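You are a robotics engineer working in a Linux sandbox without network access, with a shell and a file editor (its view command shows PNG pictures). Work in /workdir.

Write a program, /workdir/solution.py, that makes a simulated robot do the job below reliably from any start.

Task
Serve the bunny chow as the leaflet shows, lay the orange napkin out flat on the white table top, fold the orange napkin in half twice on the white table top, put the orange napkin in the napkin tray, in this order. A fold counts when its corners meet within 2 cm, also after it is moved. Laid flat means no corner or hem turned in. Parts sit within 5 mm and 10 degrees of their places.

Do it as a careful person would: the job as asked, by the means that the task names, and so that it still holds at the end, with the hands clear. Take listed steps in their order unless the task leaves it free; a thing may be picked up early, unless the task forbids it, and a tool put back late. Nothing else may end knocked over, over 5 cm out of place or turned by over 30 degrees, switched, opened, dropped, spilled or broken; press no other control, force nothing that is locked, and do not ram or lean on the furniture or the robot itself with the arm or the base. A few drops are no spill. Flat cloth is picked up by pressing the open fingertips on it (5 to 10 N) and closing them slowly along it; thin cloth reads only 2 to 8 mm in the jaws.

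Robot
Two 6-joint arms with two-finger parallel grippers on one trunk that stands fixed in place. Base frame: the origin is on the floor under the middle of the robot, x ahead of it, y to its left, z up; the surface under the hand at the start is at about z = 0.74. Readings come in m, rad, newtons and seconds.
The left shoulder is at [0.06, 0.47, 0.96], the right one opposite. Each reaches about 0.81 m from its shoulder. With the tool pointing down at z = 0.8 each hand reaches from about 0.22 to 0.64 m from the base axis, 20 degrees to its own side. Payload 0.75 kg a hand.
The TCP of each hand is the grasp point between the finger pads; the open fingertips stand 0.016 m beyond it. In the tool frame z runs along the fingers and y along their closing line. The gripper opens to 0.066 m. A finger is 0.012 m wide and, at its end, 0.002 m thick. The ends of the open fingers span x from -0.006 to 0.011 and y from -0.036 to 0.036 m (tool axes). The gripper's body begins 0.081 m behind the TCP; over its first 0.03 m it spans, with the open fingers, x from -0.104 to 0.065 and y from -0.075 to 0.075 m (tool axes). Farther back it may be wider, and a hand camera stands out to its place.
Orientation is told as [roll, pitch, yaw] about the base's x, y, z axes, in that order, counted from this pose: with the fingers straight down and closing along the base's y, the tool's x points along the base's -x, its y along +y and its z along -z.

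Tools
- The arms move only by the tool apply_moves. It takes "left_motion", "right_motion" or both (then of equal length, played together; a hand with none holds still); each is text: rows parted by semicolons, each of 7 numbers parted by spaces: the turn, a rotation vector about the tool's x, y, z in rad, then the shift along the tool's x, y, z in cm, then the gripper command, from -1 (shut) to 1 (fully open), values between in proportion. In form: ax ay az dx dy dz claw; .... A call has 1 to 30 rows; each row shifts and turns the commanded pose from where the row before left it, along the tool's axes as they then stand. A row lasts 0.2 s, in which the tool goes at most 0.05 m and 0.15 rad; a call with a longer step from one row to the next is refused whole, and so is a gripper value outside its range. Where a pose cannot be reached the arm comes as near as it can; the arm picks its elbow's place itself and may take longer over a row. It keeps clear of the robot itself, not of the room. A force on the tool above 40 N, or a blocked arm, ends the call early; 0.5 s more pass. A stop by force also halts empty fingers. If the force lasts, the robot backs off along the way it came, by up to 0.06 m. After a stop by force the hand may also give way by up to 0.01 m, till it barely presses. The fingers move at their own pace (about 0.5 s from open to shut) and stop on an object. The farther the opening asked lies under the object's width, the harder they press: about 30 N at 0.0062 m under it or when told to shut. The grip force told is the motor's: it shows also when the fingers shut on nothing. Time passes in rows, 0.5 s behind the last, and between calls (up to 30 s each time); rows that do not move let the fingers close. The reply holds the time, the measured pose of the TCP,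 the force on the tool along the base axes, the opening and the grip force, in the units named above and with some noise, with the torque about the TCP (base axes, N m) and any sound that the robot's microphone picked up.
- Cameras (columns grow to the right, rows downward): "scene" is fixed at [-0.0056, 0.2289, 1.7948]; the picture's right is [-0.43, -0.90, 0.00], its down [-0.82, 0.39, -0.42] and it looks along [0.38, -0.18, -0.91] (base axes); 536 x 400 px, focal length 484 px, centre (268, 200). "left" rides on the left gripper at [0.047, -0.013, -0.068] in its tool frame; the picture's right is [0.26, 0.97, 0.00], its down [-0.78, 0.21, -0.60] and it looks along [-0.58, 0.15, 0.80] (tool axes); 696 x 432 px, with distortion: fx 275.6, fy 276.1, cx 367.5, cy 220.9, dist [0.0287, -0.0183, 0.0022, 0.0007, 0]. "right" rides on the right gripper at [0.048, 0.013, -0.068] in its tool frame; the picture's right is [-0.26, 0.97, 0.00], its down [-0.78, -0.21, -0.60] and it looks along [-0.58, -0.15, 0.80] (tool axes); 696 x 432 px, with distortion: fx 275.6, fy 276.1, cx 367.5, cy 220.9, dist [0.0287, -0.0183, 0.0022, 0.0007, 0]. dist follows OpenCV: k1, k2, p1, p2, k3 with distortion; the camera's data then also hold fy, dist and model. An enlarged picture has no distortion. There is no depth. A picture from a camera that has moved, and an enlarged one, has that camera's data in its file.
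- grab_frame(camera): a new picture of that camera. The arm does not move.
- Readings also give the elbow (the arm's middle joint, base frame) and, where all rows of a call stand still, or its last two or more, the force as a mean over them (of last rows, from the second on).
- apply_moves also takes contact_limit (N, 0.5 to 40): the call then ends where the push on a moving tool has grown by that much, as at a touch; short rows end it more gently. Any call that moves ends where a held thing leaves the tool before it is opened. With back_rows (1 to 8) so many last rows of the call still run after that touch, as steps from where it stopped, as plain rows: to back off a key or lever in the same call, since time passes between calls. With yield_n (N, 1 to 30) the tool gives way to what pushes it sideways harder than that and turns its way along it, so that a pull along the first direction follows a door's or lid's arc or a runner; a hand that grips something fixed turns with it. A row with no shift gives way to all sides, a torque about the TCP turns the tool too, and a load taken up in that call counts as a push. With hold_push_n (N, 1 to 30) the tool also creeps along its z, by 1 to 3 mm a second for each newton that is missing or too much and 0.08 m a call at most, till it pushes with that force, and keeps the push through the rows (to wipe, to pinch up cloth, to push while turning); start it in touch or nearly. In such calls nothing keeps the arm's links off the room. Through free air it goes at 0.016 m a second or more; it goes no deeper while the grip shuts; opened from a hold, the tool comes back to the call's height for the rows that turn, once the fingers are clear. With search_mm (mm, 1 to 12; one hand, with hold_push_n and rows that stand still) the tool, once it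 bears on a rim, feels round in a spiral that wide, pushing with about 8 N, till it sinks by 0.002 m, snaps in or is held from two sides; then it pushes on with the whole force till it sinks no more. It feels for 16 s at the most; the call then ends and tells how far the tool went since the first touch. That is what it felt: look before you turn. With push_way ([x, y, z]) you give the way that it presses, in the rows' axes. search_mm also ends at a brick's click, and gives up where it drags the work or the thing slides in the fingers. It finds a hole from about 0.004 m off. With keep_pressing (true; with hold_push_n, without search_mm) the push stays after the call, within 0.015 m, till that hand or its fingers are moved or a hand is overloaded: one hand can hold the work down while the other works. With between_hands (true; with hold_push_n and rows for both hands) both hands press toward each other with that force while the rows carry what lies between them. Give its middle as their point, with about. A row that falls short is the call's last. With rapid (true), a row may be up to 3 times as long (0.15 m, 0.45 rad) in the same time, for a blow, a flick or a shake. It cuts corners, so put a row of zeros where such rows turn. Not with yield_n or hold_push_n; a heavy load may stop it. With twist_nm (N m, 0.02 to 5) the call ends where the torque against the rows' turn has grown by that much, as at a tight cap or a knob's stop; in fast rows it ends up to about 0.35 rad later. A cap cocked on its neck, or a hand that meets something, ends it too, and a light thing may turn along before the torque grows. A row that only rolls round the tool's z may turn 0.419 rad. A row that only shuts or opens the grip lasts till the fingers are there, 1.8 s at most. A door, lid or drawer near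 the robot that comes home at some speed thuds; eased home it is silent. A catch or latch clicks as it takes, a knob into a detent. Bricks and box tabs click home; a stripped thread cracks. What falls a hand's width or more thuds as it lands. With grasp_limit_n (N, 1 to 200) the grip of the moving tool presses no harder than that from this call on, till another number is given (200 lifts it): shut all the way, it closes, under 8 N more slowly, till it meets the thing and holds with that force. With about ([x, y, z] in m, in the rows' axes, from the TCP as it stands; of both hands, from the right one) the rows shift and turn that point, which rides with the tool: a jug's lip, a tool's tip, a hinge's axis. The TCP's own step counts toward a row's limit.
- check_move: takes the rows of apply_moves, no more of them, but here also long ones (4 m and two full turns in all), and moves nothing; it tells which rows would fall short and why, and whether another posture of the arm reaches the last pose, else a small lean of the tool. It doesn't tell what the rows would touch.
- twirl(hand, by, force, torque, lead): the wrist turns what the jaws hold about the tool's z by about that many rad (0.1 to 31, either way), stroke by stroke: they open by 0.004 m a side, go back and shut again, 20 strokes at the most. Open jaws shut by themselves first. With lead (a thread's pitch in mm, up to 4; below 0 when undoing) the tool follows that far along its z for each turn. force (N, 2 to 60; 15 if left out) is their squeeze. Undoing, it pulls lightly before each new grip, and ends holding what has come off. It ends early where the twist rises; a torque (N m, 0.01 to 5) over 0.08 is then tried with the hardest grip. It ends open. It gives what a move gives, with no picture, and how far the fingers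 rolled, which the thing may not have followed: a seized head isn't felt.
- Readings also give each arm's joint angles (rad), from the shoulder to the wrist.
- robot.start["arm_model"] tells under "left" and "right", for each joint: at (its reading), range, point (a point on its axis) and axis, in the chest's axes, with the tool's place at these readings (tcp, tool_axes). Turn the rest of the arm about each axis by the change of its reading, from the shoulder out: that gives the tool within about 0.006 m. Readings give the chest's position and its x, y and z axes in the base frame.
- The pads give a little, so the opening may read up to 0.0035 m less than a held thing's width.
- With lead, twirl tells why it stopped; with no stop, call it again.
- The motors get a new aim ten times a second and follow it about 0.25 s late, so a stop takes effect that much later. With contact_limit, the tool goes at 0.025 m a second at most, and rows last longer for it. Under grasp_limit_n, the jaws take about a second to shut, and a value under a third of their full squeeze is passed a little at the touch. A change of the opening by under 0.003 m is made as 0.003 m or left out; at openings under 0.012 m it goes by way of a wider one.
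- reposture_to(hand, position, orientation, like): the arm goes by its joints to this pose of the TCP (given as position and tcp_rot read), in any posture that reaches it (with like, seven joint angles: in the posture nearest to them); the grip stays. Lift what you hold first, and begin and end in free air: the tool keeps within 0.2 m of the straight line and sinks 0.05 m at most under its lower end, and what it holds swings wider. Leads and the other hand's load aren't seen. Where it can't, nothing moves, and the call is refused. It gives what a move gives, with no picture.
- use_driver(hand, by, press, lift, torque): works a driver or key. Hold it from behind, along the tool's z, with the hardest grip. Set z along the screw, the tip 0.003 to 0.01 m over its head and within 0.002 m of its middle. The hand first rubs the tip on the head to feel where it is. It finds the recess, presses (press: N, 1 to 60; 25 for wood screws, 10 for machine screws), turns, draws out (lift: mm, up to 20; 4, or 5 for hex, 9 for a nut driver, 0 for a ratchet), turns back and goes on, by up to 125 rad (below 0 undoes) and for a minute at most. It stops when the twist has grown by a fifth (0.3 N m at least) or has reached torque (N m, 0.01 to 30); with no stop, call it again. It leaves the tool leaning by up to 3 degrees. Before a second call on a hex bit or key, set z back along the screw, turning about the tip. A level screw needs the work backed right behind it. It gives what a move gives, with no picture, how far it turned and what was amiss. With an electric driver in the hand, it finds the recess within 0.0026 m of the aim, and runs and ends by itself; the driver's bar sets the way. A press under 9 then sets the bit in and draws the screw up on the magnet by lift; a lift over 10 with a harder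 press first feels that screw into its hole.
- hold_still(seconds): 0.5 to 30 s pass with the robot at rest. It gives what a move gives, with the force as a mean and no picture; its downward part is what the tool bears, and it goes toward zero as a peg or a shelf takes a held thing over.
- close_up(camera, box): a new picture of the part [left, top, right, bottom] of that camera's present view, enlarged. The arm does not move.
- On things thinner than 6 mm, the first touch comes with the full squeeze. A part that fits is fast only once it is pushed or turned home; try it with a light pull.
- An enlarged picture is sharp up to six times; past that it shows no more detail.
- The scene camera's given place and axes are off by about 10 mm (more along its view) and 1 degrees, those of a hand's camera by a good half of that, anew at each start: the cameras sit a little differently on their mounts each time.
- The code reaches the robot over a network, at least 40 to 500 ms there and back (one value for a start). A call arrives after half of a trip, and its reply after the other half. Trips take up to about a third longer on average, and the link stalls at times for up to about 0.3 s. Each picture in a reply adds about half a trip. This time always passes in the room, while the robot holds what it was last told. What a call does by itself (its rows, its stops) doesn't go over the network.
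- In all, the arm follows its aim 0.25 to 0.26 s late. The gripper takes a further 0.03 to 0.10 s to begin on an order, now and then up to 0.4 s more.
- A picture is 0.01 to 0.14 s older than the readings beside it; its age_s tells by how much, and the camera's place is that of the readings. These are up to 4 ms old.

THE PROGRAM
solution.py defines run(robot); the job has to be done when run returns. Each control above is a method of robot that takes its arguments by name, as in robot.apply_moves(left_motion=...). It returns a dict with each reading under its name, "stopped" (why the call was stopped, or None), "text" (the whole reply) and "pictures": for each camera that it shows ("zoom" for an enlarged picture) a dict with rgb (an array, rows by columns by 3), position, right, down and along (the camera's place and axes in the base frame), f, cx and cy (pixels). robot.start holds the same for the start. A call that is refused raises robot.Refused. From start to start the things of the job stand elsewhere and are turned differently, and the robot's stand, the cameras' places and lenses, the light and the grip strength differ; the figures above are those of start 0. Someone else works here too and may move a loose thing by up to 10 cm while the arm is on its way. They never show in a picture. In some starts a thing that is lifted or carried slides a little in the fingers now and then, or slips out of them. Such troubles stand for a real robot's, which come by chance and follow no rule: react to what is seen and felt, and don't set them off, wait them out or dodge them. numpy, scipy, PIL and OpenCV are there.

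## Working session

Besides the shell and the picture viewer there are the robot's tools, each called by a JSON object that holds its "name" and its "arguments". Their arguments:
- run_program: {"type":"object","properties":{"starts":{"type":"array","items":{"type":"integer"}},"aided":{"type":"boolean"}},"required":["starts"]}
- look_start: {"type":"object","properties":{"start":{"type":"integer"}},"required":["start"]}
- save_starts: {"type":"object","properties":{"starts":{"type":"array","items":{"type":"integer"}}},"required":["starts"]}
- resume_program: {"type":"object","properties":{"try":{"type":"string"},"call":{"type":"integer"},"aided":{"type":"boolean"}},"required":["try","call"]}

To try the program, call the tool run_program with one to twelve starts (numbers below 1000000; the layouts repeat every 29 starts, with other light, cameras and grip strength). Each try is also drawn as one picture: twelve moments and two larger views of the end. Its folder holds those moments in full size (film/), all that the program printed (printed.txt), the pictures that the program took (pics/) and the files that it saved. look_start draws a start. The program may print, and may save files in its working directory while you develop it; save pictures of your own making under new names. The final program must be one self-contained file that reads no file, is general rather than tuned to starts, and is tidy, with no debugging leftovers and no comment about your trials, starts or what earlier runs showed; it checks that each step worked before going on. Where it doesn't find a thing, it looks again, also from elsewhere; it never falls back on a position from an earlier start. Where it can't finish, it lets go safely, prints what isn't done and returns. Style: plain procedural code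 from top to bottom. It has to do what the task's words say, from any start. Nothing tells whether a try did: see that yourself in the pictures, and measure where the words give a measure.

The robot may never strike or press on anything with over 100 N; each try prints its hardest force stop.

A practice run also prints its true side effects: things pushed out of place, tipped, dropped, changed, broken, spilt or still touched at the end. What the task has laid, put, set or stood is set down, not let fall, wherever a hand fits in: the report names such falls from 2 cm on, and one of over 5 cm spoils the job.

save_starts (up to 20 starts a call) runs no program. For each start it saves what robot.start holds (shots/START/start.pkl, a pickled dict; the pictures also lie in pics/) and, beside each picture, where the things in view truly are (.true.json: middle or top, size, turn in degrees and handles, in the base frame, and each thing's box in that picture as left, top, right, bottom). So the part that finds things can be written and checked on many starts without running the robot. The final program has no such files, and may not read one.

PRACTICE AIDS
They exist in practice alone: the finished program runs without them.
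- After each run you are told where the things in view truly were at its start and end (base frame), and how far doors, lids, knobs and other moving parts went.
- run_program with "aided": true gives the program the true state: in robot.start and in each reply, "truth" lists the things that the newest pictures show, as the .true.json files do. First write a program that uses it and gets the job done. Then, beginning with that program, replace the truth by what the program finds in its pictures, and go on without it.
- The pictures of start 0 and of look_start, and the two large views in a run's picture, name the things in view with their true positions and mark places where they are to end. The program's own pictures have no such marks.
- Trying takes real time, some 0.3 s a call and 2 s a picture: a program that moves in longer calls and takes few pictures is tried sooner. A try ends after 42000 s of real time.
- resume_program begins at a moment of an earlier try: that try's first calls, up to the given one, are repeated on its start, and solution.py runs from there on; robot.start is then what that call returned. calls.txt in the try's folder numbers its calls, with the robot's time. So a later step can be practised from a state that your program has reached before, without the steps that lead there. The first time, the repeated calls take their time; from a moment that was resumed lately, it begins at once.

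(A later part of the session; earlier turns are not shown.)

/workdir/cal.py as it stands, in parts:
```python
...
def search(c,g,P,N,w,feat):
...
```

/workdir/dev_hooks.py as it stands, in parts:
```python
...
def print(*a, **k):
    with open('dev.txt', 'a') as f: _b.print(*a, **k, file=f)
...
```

```bash
cd /workdir; for s in 59 61; do echo == $s; sed -n '/NAPKIN spot/,$p' runs/174_start$s/dev.txt | cut -c1-260; done
```

```text
== 59
NAPKIN spot [0.42 0.03] 0.22600000000000012 [ 0.6685 -0.148  -0.02  ] [0.3738 0.4035 0.0358]
   slide [ 0.3337 -0.1601  4.6281] [ 0.3338 -0.2829]
   push left [ 0.3431 -0.0485  0.747   0.      0.6     1.4865] 0.814476852203577
   slide [ 0.3289 -0.2204  4.6291] [ 0.3338 -0.2829]
   push right [ 0.3383 -0.1088  0.747   0.      0.3     1.4875] 0.30002317663127126
   slide [ 0.3242 -0.2811  4.636 ] [ 0.3338 -0.2829]
checkpoint room call 279 time 450.7
LAY share 0.366 slack 191 [0.87 0.   0.79 0.  ] 447,202,0 418,111,20 496,51,1 566,292,1 open 0.38 top 54 d01,12,23,30,02,13 [98, 100, 251, 149, 159, 235]
   found [[0.56, 0.29, 4.24, 0.93], [0.49, 0.05, 1.44, 0.86], [0.43, 0.27, 4.56, 0.35], [0.39, 0.17, 6.24, 0.31], [0.39, 0.24, -0.43, 0.08], [0.59, 0.13, 2.59, 0.08]]
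   pair [array([0.561, 0.295, 4.24 , 0.927]), array([0.491, 0.053, 1.44 , 0.86 ])]
   corner left [ 0.     0.    -0.08  -0.014]
   corner right [0.    0.    0.    0.032]
   take {'left': array([ 0.5417,  0.277 ,  0.74  ,  0.    , -0.45  , -1.3378]), 'right': array([ 0.4874,  0.0792,  0.74  ,  0.    , -0.675 ,  0.6546])}
   touch [ 2 -2  5] 6N 36 [2 2 5] 7N 36 loose [12, 12] gap [(0.0043, 4), (0.0032, 4)] 2 [5, 5]
   [303] stop: row 4 (left hand): the held thing left the tool; the comman []
   span 0.2140627791856826 [0.0, 0.002]
 365,-25,1 353,-126,65 313,-98,310 348,-54,67 open 0.12 top 321 d01,12,23,30,02,13 [120, 250, 249, 74, 322, 72]
 362,-2,1 443,-154,1 545,-89,25 405,-33,1 open 0.33 top 52 d01,12,23,30,02,13 [172, 123, 153, 53, 204, 127]
LAY share 0.312 slack 185 [0.   0.71 0.   0.  ] 362,-1,1 444,-155,1 569,-86,1 405,-33,1 open 0.34 top 50 d01,12,23,30,02,13 [174, 143, 172, 54, 224, 128]
   found [[0.32, 0.02, 5.04, 0.77], [0.36, -0.0, 3.44, 0.65], [0.56, -0.09, 2.32, 0.45], [0.55, -0.03, 4.32, 0.37], [0.4, -0.03, 4.4, 0.3], [0.3, -0.11, 0.45, 0.08]]
   pair [array([0.317, 0.024, 5.04 , 0.767]), array([ 0.565, -0.09 ,  2.32 ,  0.449])]
   corner left [ 0.006 -0.004  0.    -0.232]
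   corner right [0.    0.018 0.4   0.319]
   take {'left': array([ 0.324 , -0.0067,  0.74  ,  0.    , -0.45  , -0.4578]), 'right': array([ 0.5372, -0.0631,  0.74  ,  0.    , -0.525 ,  1.6346])}
   touch [ 1 -5  5] 8N 36 [3 3 5] 6N 36 loose [12, 12] gap [(0.0045, 4), (0.0046, 6)] 2 [5, 5]
   span 0.31316041670071687 [0.0024, 0.0022]
 336,184,317 317,16,144 327,-153,299 332,86,180 open 0.14 top 328 d01,12,23,30,02,13 [242, 230, 267, 168, 338, 80]
 562,181,23 387,20,1 554,-149,3 446,87,1 open 0.4 top 34 d01,12,23,30,02,13 [239, 238, 260, 151, 331, 89]
LAY share 0.486 slack 202 [0.   0.   0.95 0.61] 603,164,3 388,32,1 598,-155,1 450,82,1 open 0.5 top 27 d01,12,23,30,02,13 [252, 281, 279, 174, 319, 80]
   found [[0.38, 0.03, 0.08, 0.96], [0.59, -0.16, 1.92, 0.64], [0.59, 0.21, 4.0, 0.41]]
   pair [array([0.384, 0.033, 0.08 , 0.957]), array([ 0.592, -0.155,  1.92 ,  0.64 ])]
   corner left [0.    0.    0.    0.031]
   corner right [0.004 0.004 0.08  0.032]
   take {'left': array([ 0.4098,  0.028 ,  0.74  ,  0.    , -0.225 ,  0.8654]), 'right': array([ 0.5789, -0.1308,  0.74  ,  0.    , -0.525 ,  1.2146])}
   touch [ 2 -1  3] 6N 36 [2 1 6] 7N 36 loose [12, 12] gap [(0.0037, 3), (0.0026, 5)] 0 [3, 6]
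   [383] stop: row 1 (right hand): the held thing left the tool; the comma []
   span 0.2442848662200287 [0.0014, 0.0006]
 277,53,53 330,156,297 284,188,66 363,266,1 open 0.19 top 316 d01,12,23,30,02,13 [270, 238, 129, 236, 136, 317]
 300,94,1 556,149,8 352,203,2 424,248,1 open 0.35 top 57 d01,12,23,30,02,13 [262, 211, 85, 198, 121, 165]
LAY share 0.363 slack 227 [0.  0.  0.8 0. ] 300,94,1 567,140,1 365,216,6 424,249,1 open 0.37 top 46 d01,12,23,30,02,13 [271, 216, 68, 198, 138, 180]
   found [[0.3, 0.09, 0.48, 0.89], [0.28, 0.17, 0.24, 0.84], [0.56, 0.14, 3.12, 0.51], [0.42, 0.25, 4.16, 0.34], [0.33, 0.25, -1.08, 0.1]]
   pair [array([0.563, 0.14 , 3.12 , 0.505]), array([0.297, 0.094, 0.48 , 0.889])]
   stroke left 0.0 [0.3143 0.1033] [ 0.08 -0.08]
   slide [ 0.3243 -0.2811  4.6365] [ 0.3389 -0.1662  4.6043]
   push right [ 0.3158 -0.3928  0.747   0.      0.4    -1.6467] 0.4933368267327212
   slide [ 0.3295 -0.219   4.6284] [ 0.3389 -0.1662  4.6043]
   push right [ 0.3201 -0.3306  0.747   0.      0.5    -1.6548] 0.5179095410884422
   slide [ 0.3345 -0.1659  4.6069] [ 0.3389 -0.1662  4.6043]
Not done: napkin laid flat, first fold, second fold, napkin in the tray
END ['loaf', 'plug', 'chutney', 'carrot', 'raita', 'spoon', 'board back in its place'] 800.0
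   TRUE loaf [-1.3 -0.8] yaw 0 tilt 0 [0.749, 0.809]
   TRUE plug [-0.5  1.3] yaw -1 tilt 0 [0.8, 0.824]
   TRUE chutney [-0.7 -0.9] yaw 0 tilt 0 [0.749, 0.781]
   TRUE carrot [-0.1 -0.5] yaw 0 tilt 0 [0.749, 0.781]
   TRUE raita [-0.3 -0.5] yaw 0 tilt 0 [0.749, 0.781]
   TRUE spoon [-0.4 -2.2] yaw -2 tilt 0 [0.749, 0.761]
== 61
NAPKIN spot [0.3659 0.03  ] 0.18400000000000008 [ 0.5509 -0.127   0.044 ] [0.3625 0.4425 1.092 ]
   slide [ 0.2785 -0.1979  4.687 ] [ 0.2788 -0.2789]
   push right [ 0.2814 -0.0859  0.747   0.      0.3     1.5454] 0.30000000000000004
   slide [ 0.2777 -0.2602  4.6953] [ 0.2788 -0.2789]
   push right [ 0.2796 -0.1482  0.747   0.      0.3     1.5537] 0.30000000000000004
   slide [ 0.2775 -0.2791  4.701 ] [ 0.2788 -0.2789]
checkpoint room call 273 time 452.2
LAY share 0.277 slack 212 [0.   0.68 0.32 0.89] 348,197,1 331,107,6 410,60,3 429,270,1 open 0.3 top 61 d01,12,23,30,02,13 [92, 92, 211, 109, 150, 190]
   found [[0.41, 0.06, 1.52, 0.93], [0.3, 0.14, 0.4, 0.67], [0.43, 0.27, 4.56, 0.65], [0.31, 0.24, 5.44, 0.41], [0.28, 0.2, 6.16, 0.33], [0.33, 0.11, 0.8, 0.31], [0.49, 0.16, -3.09, 0.08]]
   pair [array([0.429, 0.272, 4.56 , 0.646]), array([0.407, 0.062, 1.52 , 0.93 ])]
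   no corner left 1.0 [[0.4232 0.2717 4.96   0.4477]]
   corner right [ 0.002 -0.002  0.    -0.01 ]
   take {'left': array([ 0.4184,  0.2476,  0.74  ,  0.    , -0.225 , -0.9378]), 'right': array([ 0.4034,  0.0855,  0.74  ,  0.    , -0.6   ,  0.7346])}
   touch [0 0 2] 10N 36 [4 3 5] 8N 36 loose [13, 13] gap [(0.0019, 28), (0.0031, 6)] 0 [2, 5]
   [307] stop: row 1 (right hand): the held thing left the tool; the comma []
   span 0.2702184170588722 [0.0019, 0.0009]
 198,228,78 281,240,1 373,90,138 267,174,301 open 0.16 top 337 d01,12,23,30,02,13 [114, 223, 212, 240, 231, 307]
 307,201,1 366,179,0 340,78,1 505,171,19 open 0.3 top 54 d01,12,23,30,02,13 [63, 104, 190, 201, 127, 141]
LAY share 0.292 slack 246 [0. 0. 0. 0.] 309,199,1 369,180,0 337,78,2 516,174,1 open 0.31 top 36 d01,12,23,30,02,13 [63, 107, 203, 209, 124, 147]
   found [[0.29, 0.1, 1.12, 0.72], [0.34, 0.08, 0.96, 0.71], [0.54, 0.15, 2.64, 0.46], [0.32, 0.24, 4.4, 0.3], [0.28, 0.21, -0.69, 0.08]]
   pair [array([0.541, 0.153, 2.64 , 0.46 ]), array([0.339, 0.081, 0.96 , 0.713])]
   no corner left 0.78065515 [[0.5288 0.1586 3.12   0.4287]]
   corner right [ 0.008  0.     0.16  -0.126]
   take {'left': array([ 0.5219,  0.171 ,  0.74  ,  0.    , -0.075 , -2.8578]), 'right': array([ 0.3516,  0.1066,  0.74  ,  0.    , -0.6   ,  0.3346])}
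   touch [ 1  0 -1] 6N 36 [2 4 5] 7N 36 loose [12, 12] gap [(0.0026, 3), (0.0, 22)] 0 [-1, 6]
LAY share 0.298 slack 239 [0.   0.55 0.   0.  ] 320,214,1 367,179,1 331,77,1 510,187,1 open 0.32 top 30 d01,12,23,30,02,13 [59, 108, 210, 192, 137, 143]
   found [[0.33, 0.08, 0.88, 0.83], [0.28, 0.1, 1.2, 0.76], [0.53, 0.17, 3.2, 0.6], [0.31, 0.25, 4.88, 0.53]]
   pair [array([0.535, 0.169, 3.2  , 0.605]), array([0.329, 0.079, 0.88 , 0.828])]
   corner left [-0.006 -0.006 -0.08   0.079]
   corner right [ 0.    -0.002  0.    -0.018]
   take {'left': array([ 0.5033,  0.1709,  0.74  ,  0.    , -0.3   , -2.3778]), 'right': array([ 0.3421,  0.1014,  0.74  ,  0.    , -0.6   ,  0.2446])}
   touch [1 2 1] 7N 36 [2 3 5] 7N 36 loose [12, 13] gap [(0.0036, 28), (0.0061, 6)] 2 [1, 6]
   [373] stop: row 6 (right hand): the held thing left the tool; the comma []
   span 0.18572892060047644 [0.0031, 0.0]
 214,152,113 242,97,23 288,75,142 256,147,297 open 0.12 top 340 d01,12,23,30,02,13 [109, 129, 174, 189, 111, 279]
 292,179,1 294,87,1 357,28,5 498,143,12 open 0.32 top 58 d01,12,23,30,02,13 [92, 86, 182, 209, 164, 212]
LAY share 0.322 slack 234 [0.44 0.86 0.   0.  ] 294,180,2 295,87,1 356,27,5 510,154,5 open 0.34 top 38 d01,12,23,30,02,13 [93, 86, 200, 218, 165, 225]
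   found [[0.29, 0.18, 5.12, 0.86], [0.5, 0.16, 5.12, 0.57], [0.54, 0.14, 3.52, 0.45], [0.25, 0.13, 6.0, 0.35], [0.36, 0.03, 1.12, 0.35], [0.25, 0.03, 0.55, 0.11]]
   pair [array([0.294, 0.184, 5.12 , 0.863]), array([0.544, 0.138, 3.52 , 0.446])]
   stroke left 0.7 [0.5258 0.1306] [-0.08 -0.08]
   slide [ 0.2775 -0.2792  4.7004] [ 0.261 -0.195  4.689]
   push right [ 0.2762 -0.3912  0.747   0.      0.5    -1.5827] 0.5235328601373981
   slide [ 0.2785 -0.217   4.6959] [ 0.261 -0.195  4.689]
   push right [ 0.2767 -0.329   0.747   0.      0.5    -1.5873] 0.523532860137397
   slide [ 0.2795 -0.1963  4.6767] [ 0.261 -0.195  4.689]
Not done: napkin laid flat, first fold, second fold, napkin in the tray
END ['loaf', 'plug', 'chutney', 'carrot', 'raita', 'spoon', 'board back in its place'] 769.4
   TRUE loaf [ 2.  -1.2] yaw 0 tilt 0 [0.749, 0.809]
   TRUE plug [3.9 0.9] yaw 0 tilt 0 [0.8, 0.824]
   TRUE chutney [ 0.3 -0.3] yaw 0 tilt 0 [0.749, 0.781]
   TRUE carrot [ 0.3 -0.5] yaw 0 tilt 0 [0.749, 0.781]
   TRUE raita [ 1.2 -0.4] yaw 0 tilt 0 [0.749, 0.781]
   TRUE spoon [2.2 1.4] yaw 1 tilt 0 [0.749, 0.761]
```

```bash
cd /workdir; grep -l "held thing\|left the tool\|leaves" runs/*/dev.txt | tr '\n' ' '; echo; grep -h "stop:" runs/1[4-7]*/dev.txt | sed 's/\[[0-9]*\]//' | cut -c1-70 | sort | uniq -c | sort -rn | head
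```

```text
runs/050_start15/dev.txt runs/050_start6/dev.txt runs/050_start7/dev.txt runs/053_start8/dev.txt runs/067_start13/dev.txt runs/068_start8/dev.txt runs/071_start0/dev.txt runs/071_start10/dev.txt runs/071_start2/dev.txt runs/071_start3/dev.txt runs/071_start4/dev.txt runs/071_start5/dev.txt runs/071_start6/dev.txt runs/071_start7/dev.txt runs/071_start9/dev.txt runs/080_start8/dev.txt runs/081_start8/dev.txt runs/086_start8/dev.txt runs/089_start8/dev.txt runs/090_start8/dev.txt runs/100_start0/dev.txt runs/103_start0/dev.txt runs/104_start0/dev.txt runs/105_start0/dev.txt runs/109_start0/dev.txt runs/111_start1/dev.txt runs/111_start10/dev.txt runs/111_start11/dev.txt runs/111_start12/dev.txt runs/111_start13/dev.txt runs/111_start14/dev.txt runs/111_start16/dev.txt runs/111_start2/dev.txt runs/111_start7/dev.txt runs/121_start24/dev.txt runs/121_start29/dev.txt runs/124_start14/dev.txt runs/125_start14/dev.txt runs/126_start30/dev.txt runs/126_start32/dev.txt runs/126_start33/dev.txt runs/126_start34/dev.txt runs/126_start40/dev.txt runs/128_start14/dev.txt runs/129_start14/dev.txt runs/130_start14/dev.txt runs/131_start14/dev.txt runs/134_start14/dev.txt runs/135_start14/dev.txt runs/144_start14/dev.txt runs/152_start44/dev.txt runs/152_start45/dev.txt runs/152_start46/dev.txt runs/152_start48/dev.txt runs/152_start49/dev.txt runs/152_start50/dev.txt runs/152_start52/dev.txt runs/152_start53/dev.txt runs/165_start46/dev.txt runs/174_start59/dev.txt runs/174_start61/dev.txt 
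      8     stop:  [('left ', 'row 9: joint 6 at its end (1 is at the shoulder
      8     stop:  [('left ', 'row 1: the arm would meet the other arm; short 
      5     stop: row 1 (right hand): the held thing left the tool; the comma 
      4     stop:  [('left ', 'row 2: joint 6 at its end (1 is at the shoulder
      4     stop:  [('left ', '(row 15: joint 6 at its end (1 is at the should
      3     stop:  [('left ', '(row 10: joint 6 at its end (1 is at the should
      2     stop: row 5 (right hand): the held thing left the tool; the comma 
      2     stop: row 4 (left hand): the held thing left the tool; the comman 
      2     stop: row 1 (left hand): the arm was blocked (arm near the other  
      2     stop:  [('left ', 'row 8: the arm would meet the other arm; short 
```

```bash
cd /workdir; python3 - <<'P'
import glob,re
rows=[]
for f in sorted(glob.glob('runs/1[1-7]*/dev.txt')):
    L=open(f).read().split('\n')
    for i,l in enumerate(L):
        if l.startswith('   take {'):
            seg=L[i+1:i+6]
            g=re.search(r'gap (\[.*?\]) (\d) (\[.*\])',seg[0]) 
            stop=[s for s in seg if 'stop:' in s and 'held thing' in s]
            sp=[s for s in seg if s.startswith('   span')]
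            print(f.split('/')[1], g.groups() if g else seg[0][-60:], (stop[0].split('stop:')[1][:20] if stop else ''), sp[0][3:14]+sp[0][sp[0].find('['):] if sp else '')
P
```

```text
111_start1 ), 6.3), (array([2.2, 1.6, 5. ]), 6.9)] gap [0.0021, 0.0042]  span 0.2606[0.0021, 0.0021]
111_start10 ), 6.1), (array([1.6, 1.8, 6. ]), 6.5)] gap [0.0024, 0.0039]  span 0.2792[0.0022, 0.002]
111_start11 ), 7.7), (array([1.1, 3.6, 4.9]), 6.6)] gap [0.0031, 0.0022]  span 0.2550[0.002, 0.0022]
111_start12 ), 6.6), (array([3.2, 3. , 4.2]), 6.1)] gap [0.0043, 0.0031]  span 0.2616[0.0019, 0.0024]
111_start13 ), 8.4), (array([1.3, 0.9, 5.4]), 8.2)] gap [0.0016, 0.0021]  span 0.2627[0.0016, 0.0021]
111_start14 ), 6.5), (array([1.4, 3. , 6.2]), 6.4)] gap [0.0018, 0.0025]  span 0.2659[0.0018, 0.0022]
111_start15 ), 8.3), (array([1.1, 2.8, 5.1]), 7.2)] gap [0.0035, 0.0027]  span 0.2631[0.0019, 0.0024]
111_start16 ), 6.3), (array([4.2, 3.3, 5.8]), 7.2)] gap [0.0045, 0.0034]  span 0.2506[0.0017, 0.002]
111_start17 ), 7.4), (array([1.2, 4.6, 4.4]), 7.9)] gap [0.0031, 0.0023]  span 0.2659[0.002, 0.0022]
111_start2 ]), 6.3), (array([2. , 3.2, 4.2]), 7.4)] gap [0.0017, 0.005]  span 0.2589[0.0017, 0.0017]
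111_start3 ]), 6.4), (array([1.7, 2.1, 5.1]), 7.1)] gap [0.005, 0.0023]  span 0.2446[0.002, 0.0023]
111_start3 ), 7.1), (array([3.9, 2.5, 5.1]), 6.6)] gap [0.0043, 0.0029]  span 0.2487[0.002, 0.002]
111_start7 ), 8.8), (array([3.3, 4.2, 5.4]), 6.4)] gap [0.0038, 0.0026]  span 0.2519[0.0018, 0.0026]
121_start18 ), 6.2), (array([1.5, 5.1, 5.3]), 7.5)] gap [0.0018, 0.0024]  span 0.2666[0.0018, 0.0024]
121_start19 ), 8.4), (array([2.9, 1.9, 4.4]), 7.7)] gap [0.0016, 0.0049]  span 0.2593[0.0016, 0.0017]
121_start20 ), 6.1), (array([1.6, 3.3, 5.3]), 6.6)] gap [0.0024, 0.0016]  span 0.2688[0.0024, 0.0016]
121_start21 ]), 8.1), (array([0.7, 0.7, 4.1]), 6.1)] gap [0.0022, 0.002]  span 0.2663[0.0018, 0.002]
121_start22 ), 6.0), (array([2.2, 0.9, 2.2]), 6.6)] gap [0.0037, 0.0026]  span 0.2404[0.0018, 0.0016]
121_start23 ), 7.4), (array([2. , 3.8, 5. ]), 6.6)] gap [0.0042, 0.0057]  span 0.2682[0.0019, 0.0023]
121_start24 ]), 7.7), (array([0.7, 3.3, 3.8]), 6.4)] gap [0.0034, 0.002]  span 0.2675[0.0016, 0.002]
121_start25 ), 6.8), (array([3.4, 4.6, 5.6]), 6.2)] gap [0.0034, 0.0016]  span 0.2500[0.0022, 0.0016]
121_start26 ]), 6.6), (array([2.5, 2.4, 5.5]), 7.7)] gap [0.002, 0.0023]  span 0.2720[0.0018, 0.0023]
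121_start27 ), 6.5), (array([3.1, 3. , 5.7]), 7.9)] gap [0.0016, 0.0037]  span 0.2683[0.0016, 0.0019]
121_start28 ), 6.2), (array([1.3, 0.8, 4.9]), 7.4)] gap [0.0041, 0.0029]  span 0.2582[0.0017, 0.002]
121_start29 ]), 8.0), (array([1.3, 1.5, 4.4]), 6.8)] gap [0.0017, 0.002]  span 0.2605[0.0017, 0.002]
126_start30 ), 6.6), (array([2.8, 3.1, 5.7]), 6.4)] gap [0.0021, 0.0021]  span 0.2610[0.0021, 0.0021]
126_start31 ), 7.3), (array([3.9, 3.5, 4.6]), 6.7)] gap [0.0034, 0.0029]  span 0.2680[0.0014, 0.0023]
126_start32 ), 7.8), (array([1.6, 3.8, 4.5]), 6.6)] gap [0.0026, 0.0022]  span 0.2558[0.0022, 0.0022]
126_start33 ), 6.3), (array([3. , 2.3, 4.2]), 7.0)] gap [0.0044, 0.0039]  span 0.2729[0.0021, 0.0021]
126_start33 ), 6.3), (array([4.2, 3.1, 4.7]), 7.9)] gap [0.0031, 0.0044]  span 0.2897[0.0029, 0.0018]
126_start34 ), 7.3), (array([1.5, 0.1, 5.5]), 7.0)] gap [0.0034, 0.0022]  span 0.2473[0.0026, 0.0022]
126_start35 ), 8.0), (array([1.8, 1.6, 4.8]), 7.1)] gap [0.0036, 0.0038]  span 0.2680[0.0018, 0.0018]
126_start37 ), 6.7), (array([3.6, 3.3, 6.3]), 6.3)] gap [0.0016, 0.0023]  span 0.2744[0.0016, 0.0023]
126_start38 ), 6.7), (array([2.7, 1.4, 4.7]), 6.5)] gap [0.0016, 0.0034]  span 0.2762[0.0016, 0.002]
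126_start39 5]), 6.5), (array([2.4, 3. , 5.8]), 7.5)] gap [0.003, 0.005]  span 0.2676[0.0017, 0.002]
126_start39 ]), 7.0), (array([1. , 1.9, 4.4]), 6.4)] gap [0.0102, 0.004]  span 0.2576[0.0092, 0.0017]
126_start40 ]), 6.6), (array([0.9, 2.3, 4.5]), 6.0)] gap [0.0019, 0.003]  span 0.2515[0.0019, 0.0019]
126_start41 ), 7.5), (array([2.8, 2.6, 4.9]), 6.9)] gap [0.0019, 0.0034]  span 0.2588[0.0019, 0.0019]
152_start42 ('[(0.0016, 33), (0.004, 5)]', '2', '[2, 4]')  span 0.2734[0.0016, 0.002]
152_start45 ('[(0.0037, 6), (0.0031, 5)]', '0', '[7, 5]')  span 0.2377[0.0027, 0.0024]
152_start45 w 4 (left hand): the held thing left the tool; the comman []  row 4 (left hand):  span 0.1144[0.0034, 0.0017]
152_start45 ('[(0.0041, 4), (0.0041, 7)]', '2', '[6, 4]')  span 0.2858[0.0017, 0.0017]
152_start45 ('[(0.0037, 4), (0.0024, 6)]', '0', '[6, 4]')  span 0.3121[0.002, 0.002]
152_start46 ('[(0.0017, 33), (0.0031, 5)]', '0', '[6, 4]')  span 0.2665[0.0014, 0.0017]
152_start47 ('[(0.0019, 33), (0.0019, 34)]', '0', '[4, 5]')  span 0.2574[0.0019, 0.0019]
152_start47 ('[(0.0037, 12), (0.0041, 10)]', '2', '[5, 5]')  span 0.1287[0.0024, 0.0019]
152_start47 ('[(0.0026, 6), (0.0024, 4)]', '0', '[6, 5]')  span 0.1395[0.0024, 0.0024]
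152_start47 ('[(0.009, 33), (0.0031, 5)]', '0', '[6, 5]')  span 0.1370[0.0083, 0.0019]
152_start47 ('[(0.0031, 7), (0.008, 20)]', '0', '[6, 5]')  span 0.1589[0.0022, 0.0075]
152_start48 ('[(0.0017, 21), (0.002, 21)]', '0', '[5, 4]')  span 0.2639[0.0017, 0.002]
152_start48 ('[(0.0064, 6), (0.0061, 5)]', '2', '[5, 4]')  row 5 (left hand):  span 0.2305[0.0, 0.002]
152_start48 ('[(0.0041, 4), (0.0035, 21)]', '2', '[5, 2]')  span 0.2414[0.0023, 0.0023]
152_start48 w 4 (left hand): the held thing left the tool; the comman []  row 4 (left hand):  span 0.2910[0.002, 0.0023]
152_start48 w 4 (right hand): the held thing left the tool; the comma []  row 4 (right hand): span 0.3016[0.002, 0.011]
152_start48 ('[(0.0032, 20), (0.0032, 3)]', '0', '[6, 4]')  span 0.2808[0.0029, 0.0029]
152_start49 ('[(0.0016, 33), (0.0037, 4)]', '0', '[5, 4]')  span 0.2663[0.0016, 0.002]
152_start49 w 4 (left hand): the held thing left the tool; the comman []  row 4 (left hand):  span 0.1234[0.0027, 0.0022]
152_start49 ('[(0.0039, 5), (0.0021, 32)]', '0', '[6, 5]')  span 0.1103[0.0033, 0.0021]
152_start49 ('[(0.0083, 32), (0.0016, 34)]', '0', '[6, 4]')  span 0.3102[0.006, 0.0016]
152_start49 ('[(0.0016, 33), (0.0044, 5)]', '2', '[6, 4]')  span 0.2808[0.0016, 0.002]
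152_start49 ('[(0.0026, 7), (0.0022, 33)]', '0', '[5, 4]')  span 0.2818[0.0026, 0.0022]
152_start49 ('[(0.0036, 5), (0.0022, 33)]', '0', '[6, 4]')  span 0.2908[0.0034, 0.0022]
152_start49 ('[(0.0067, 12), (0.0048, 4)]', '2', '[6, 4]')  span 0.3106[0.0026, 0.0022]
152_start50 ('[(0.0, 25), (0.0026, 7)]', '0', '[3, 4]')  
152_start50 ('[(0.0013, 32), (0.0043, 5)]', '2', '[3, 5]')  span 0.2561[0.0013, 0.002]
152_start50 w 4 (left hand): the held thing left the tool; the comman []  row 4 (left hand):  
152_start50 ('[(0.0046, 6), (0.0017, 32)]', '2', '[6, 4]')  span 0.1356[0.0043, 0.0017]
152_start50 ('[(0.0046, 6), (0.0043, 4)]', '2', '[7, 4]')  span 0.1362[0.004, 0.002]
152_start50 ('[(0.0043, 32), (0.0023, 32)]', '0', '[8, 4]')  span 0.1125[0.0036, 0.0023]
152_start50 ('[(0.0043, 32), (0.002, 32)]', '0', '[8, 4]')  span 0.1223[0.004, 0.002]
152_start50 ('[(0.003, 32), (0.0046, 4)]', '2', '[7, 4]')  span 0.1227[0.0026, 0.0023]
152_start51 ('[(0.004, 8), (0.0037, 3)]', '2', '[5, 3]')  span 0.2252[0.0025, 0.0019]
152_start51 ('[(0.0065, 8), (0.0025, 9)]', '2', '[4, 3]')  span 0.2812[0.0022, 0.0022]
152_start51 ('[(0.0034, 7), (0.0053, 3)]', '2', '[5, 3]')  span 0.2611[0.0028, 0.0022]
152_start51 ('[(0.0022, 26), (0.0043, 4)]', '2', '[5, 3]')  span 0.2787[0.0022, 0.0019]
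152_start51 ('[(0.0015, 26), (0.005, 3)]', '2', '[4, 4]')  span 0.2020[0.0015, 0.0015]
152_start51 ('[(0.0047, 8), (0.004, 4)]', '2', '[4, 4]')  span 0.2049[0.004, 0.0019]
152_start52 ('[(0.0016, 29), (0.0019, 29)]', '0', '[4, 6]')  span 0.2650[0.0016, 0.0018]
152_start52 ('[(0.0114, 29), (0.0026, 5)]', '0', '[5, 6]')  span 0.1168[0.0112, 0.002]
152_start52 ('[(0.0024, 3), (0.0034, 4)]', '0', '[5, 5]')  row 1 (left hand):  span 0.1174[0.0, 0.002]
152_start52 ('[(0.0024, 6), (0.0018, 29)]', '0', '[4, 5]')  span 0.2475[0.0022, 0.0018]
152_start53 ('[(0.0035, 3), (0.0035, 3)]', '0', '[2, 5]')  span 0.2598[0.0019, 0.0019]
152_start53 w 4 (right hand): the held thing left the tool; the comma []  row 4 (right hand): span 0.1847[0.0046, 0.0014]
152_start53 ('[(0.0, 20), (0.0022, 25)]', '0', '[3, 6]')  
152_start53 ('[(0.0024, 4), (0.0019, 25)]', '0', '[3, 5]')  row 2 (left hand):  span 0.3184[0.0019, 0.0019]
152_start53 ('[(0.0027, 25), (0.0046, 8)]', '2', '[4, 2]')  span 0.1923[0.0024, 0.0019]
152_start53 ('[(0.0024, 5), (0.0024, 4)]', '0', '[3, 3]')  row 4 (left hand):  span 0.2245[0.0003, 0.0022]
174_start54 ('[(0.0031, 5), (0.0024, 9)]', '0', '[2, 4]')  span 0.2427[0.0019, 0.0024]
174_start54 ('[(0.0019, 33), (0.0029, 6)]', '0', '[3, 5]')  span 0.2592[0.0019, 0.0017]
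174_start55 ('[(0.0038, 3), (0.0018, 33)]', '0', '[6, 5]')  span 0.2687[0.0015, 0.0018]
174_start56 ('[(0.0015, 33), (0.0022, 8)]', '0', '[4, 6]')  span 0.2683[0.0015, 0.0022]
174_start56 ('[(0.0041, 5), (0.0015, 33)]', '2', '[4, 6]')  span 0.2692[0.0015, 0.0015]
174_start56 ('[(0.0041, 12), (0.0019, 33)]', '2', '[4, 4]')  span 0.2706[0.0022, 0.0015]
174_start57 ('[(0.0028, 6), (0.0036, 5)]', '0', '[3, 4]')  span 0.2598[0.0022, 0.002]
174_start58 ('[(0.0018, 21), (0.0047, 3)]', '2', '[2, 5]')  span 0.2666[0.0018, 0.0021]
174_start59 ('[(0.0043, 4), (0.0032, 4)]', '2', '[5, 5]')  row 4 (left hand):  span 0.2140[0.0, 0.002]
174_start59 ('[(0.0045, 4), (0.0046, 6)]', '2', '[5, 5]')  span 0.3131[0.0024, 0.0022]
174_start59 ('[(0.0037, 3), (0.0026, 5)]', '0', '[3, 6]')  row 1 (right hand): span 0.2442[0.0014, 0.0006]
174_start60 ('[(0.002, 33), (0.0053, 5)]', '2', '[5, 5]')  span 0.2589[0.002, 0.0017]
174_start61 ('[(0.0019, 28), (0.0031, 6)]', '0', '[2, 5]')  row 1 (right hand): span 0.2702[0.0019, 0.0009]
174_start61 ('[(0.0026, 3), (0.0, 22)]', '0', '[-1, 6]')  
174_start61 ('[(0.0036, 28), (0.0061, 6)]', '2', '[1, 6]')  row 6 (right hand): span 0.1857[0.0031, 0.0]
174_start62 ('[(0.0021, 4), (0.0027, 6)]', '0', '[4, 4]')  span 0.2756[0.0015, 0.0023]
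174_start63 ('[(0.002, 33), (0.0024, 7)]', '0', '[5, 5]')  span 0.2388[0.0017, 0.0024]
174_start64 ('[(0.0018, 26), (0.0035, 3)]', '0', '[3, 6]')  span 0.2558[0.0018, 0.0021]
174_start65 ('[(0.0027, 4), (0.005, 7)]', '2', '[4, 6]')  span 0.2439[0.0018, 0.0018]
```

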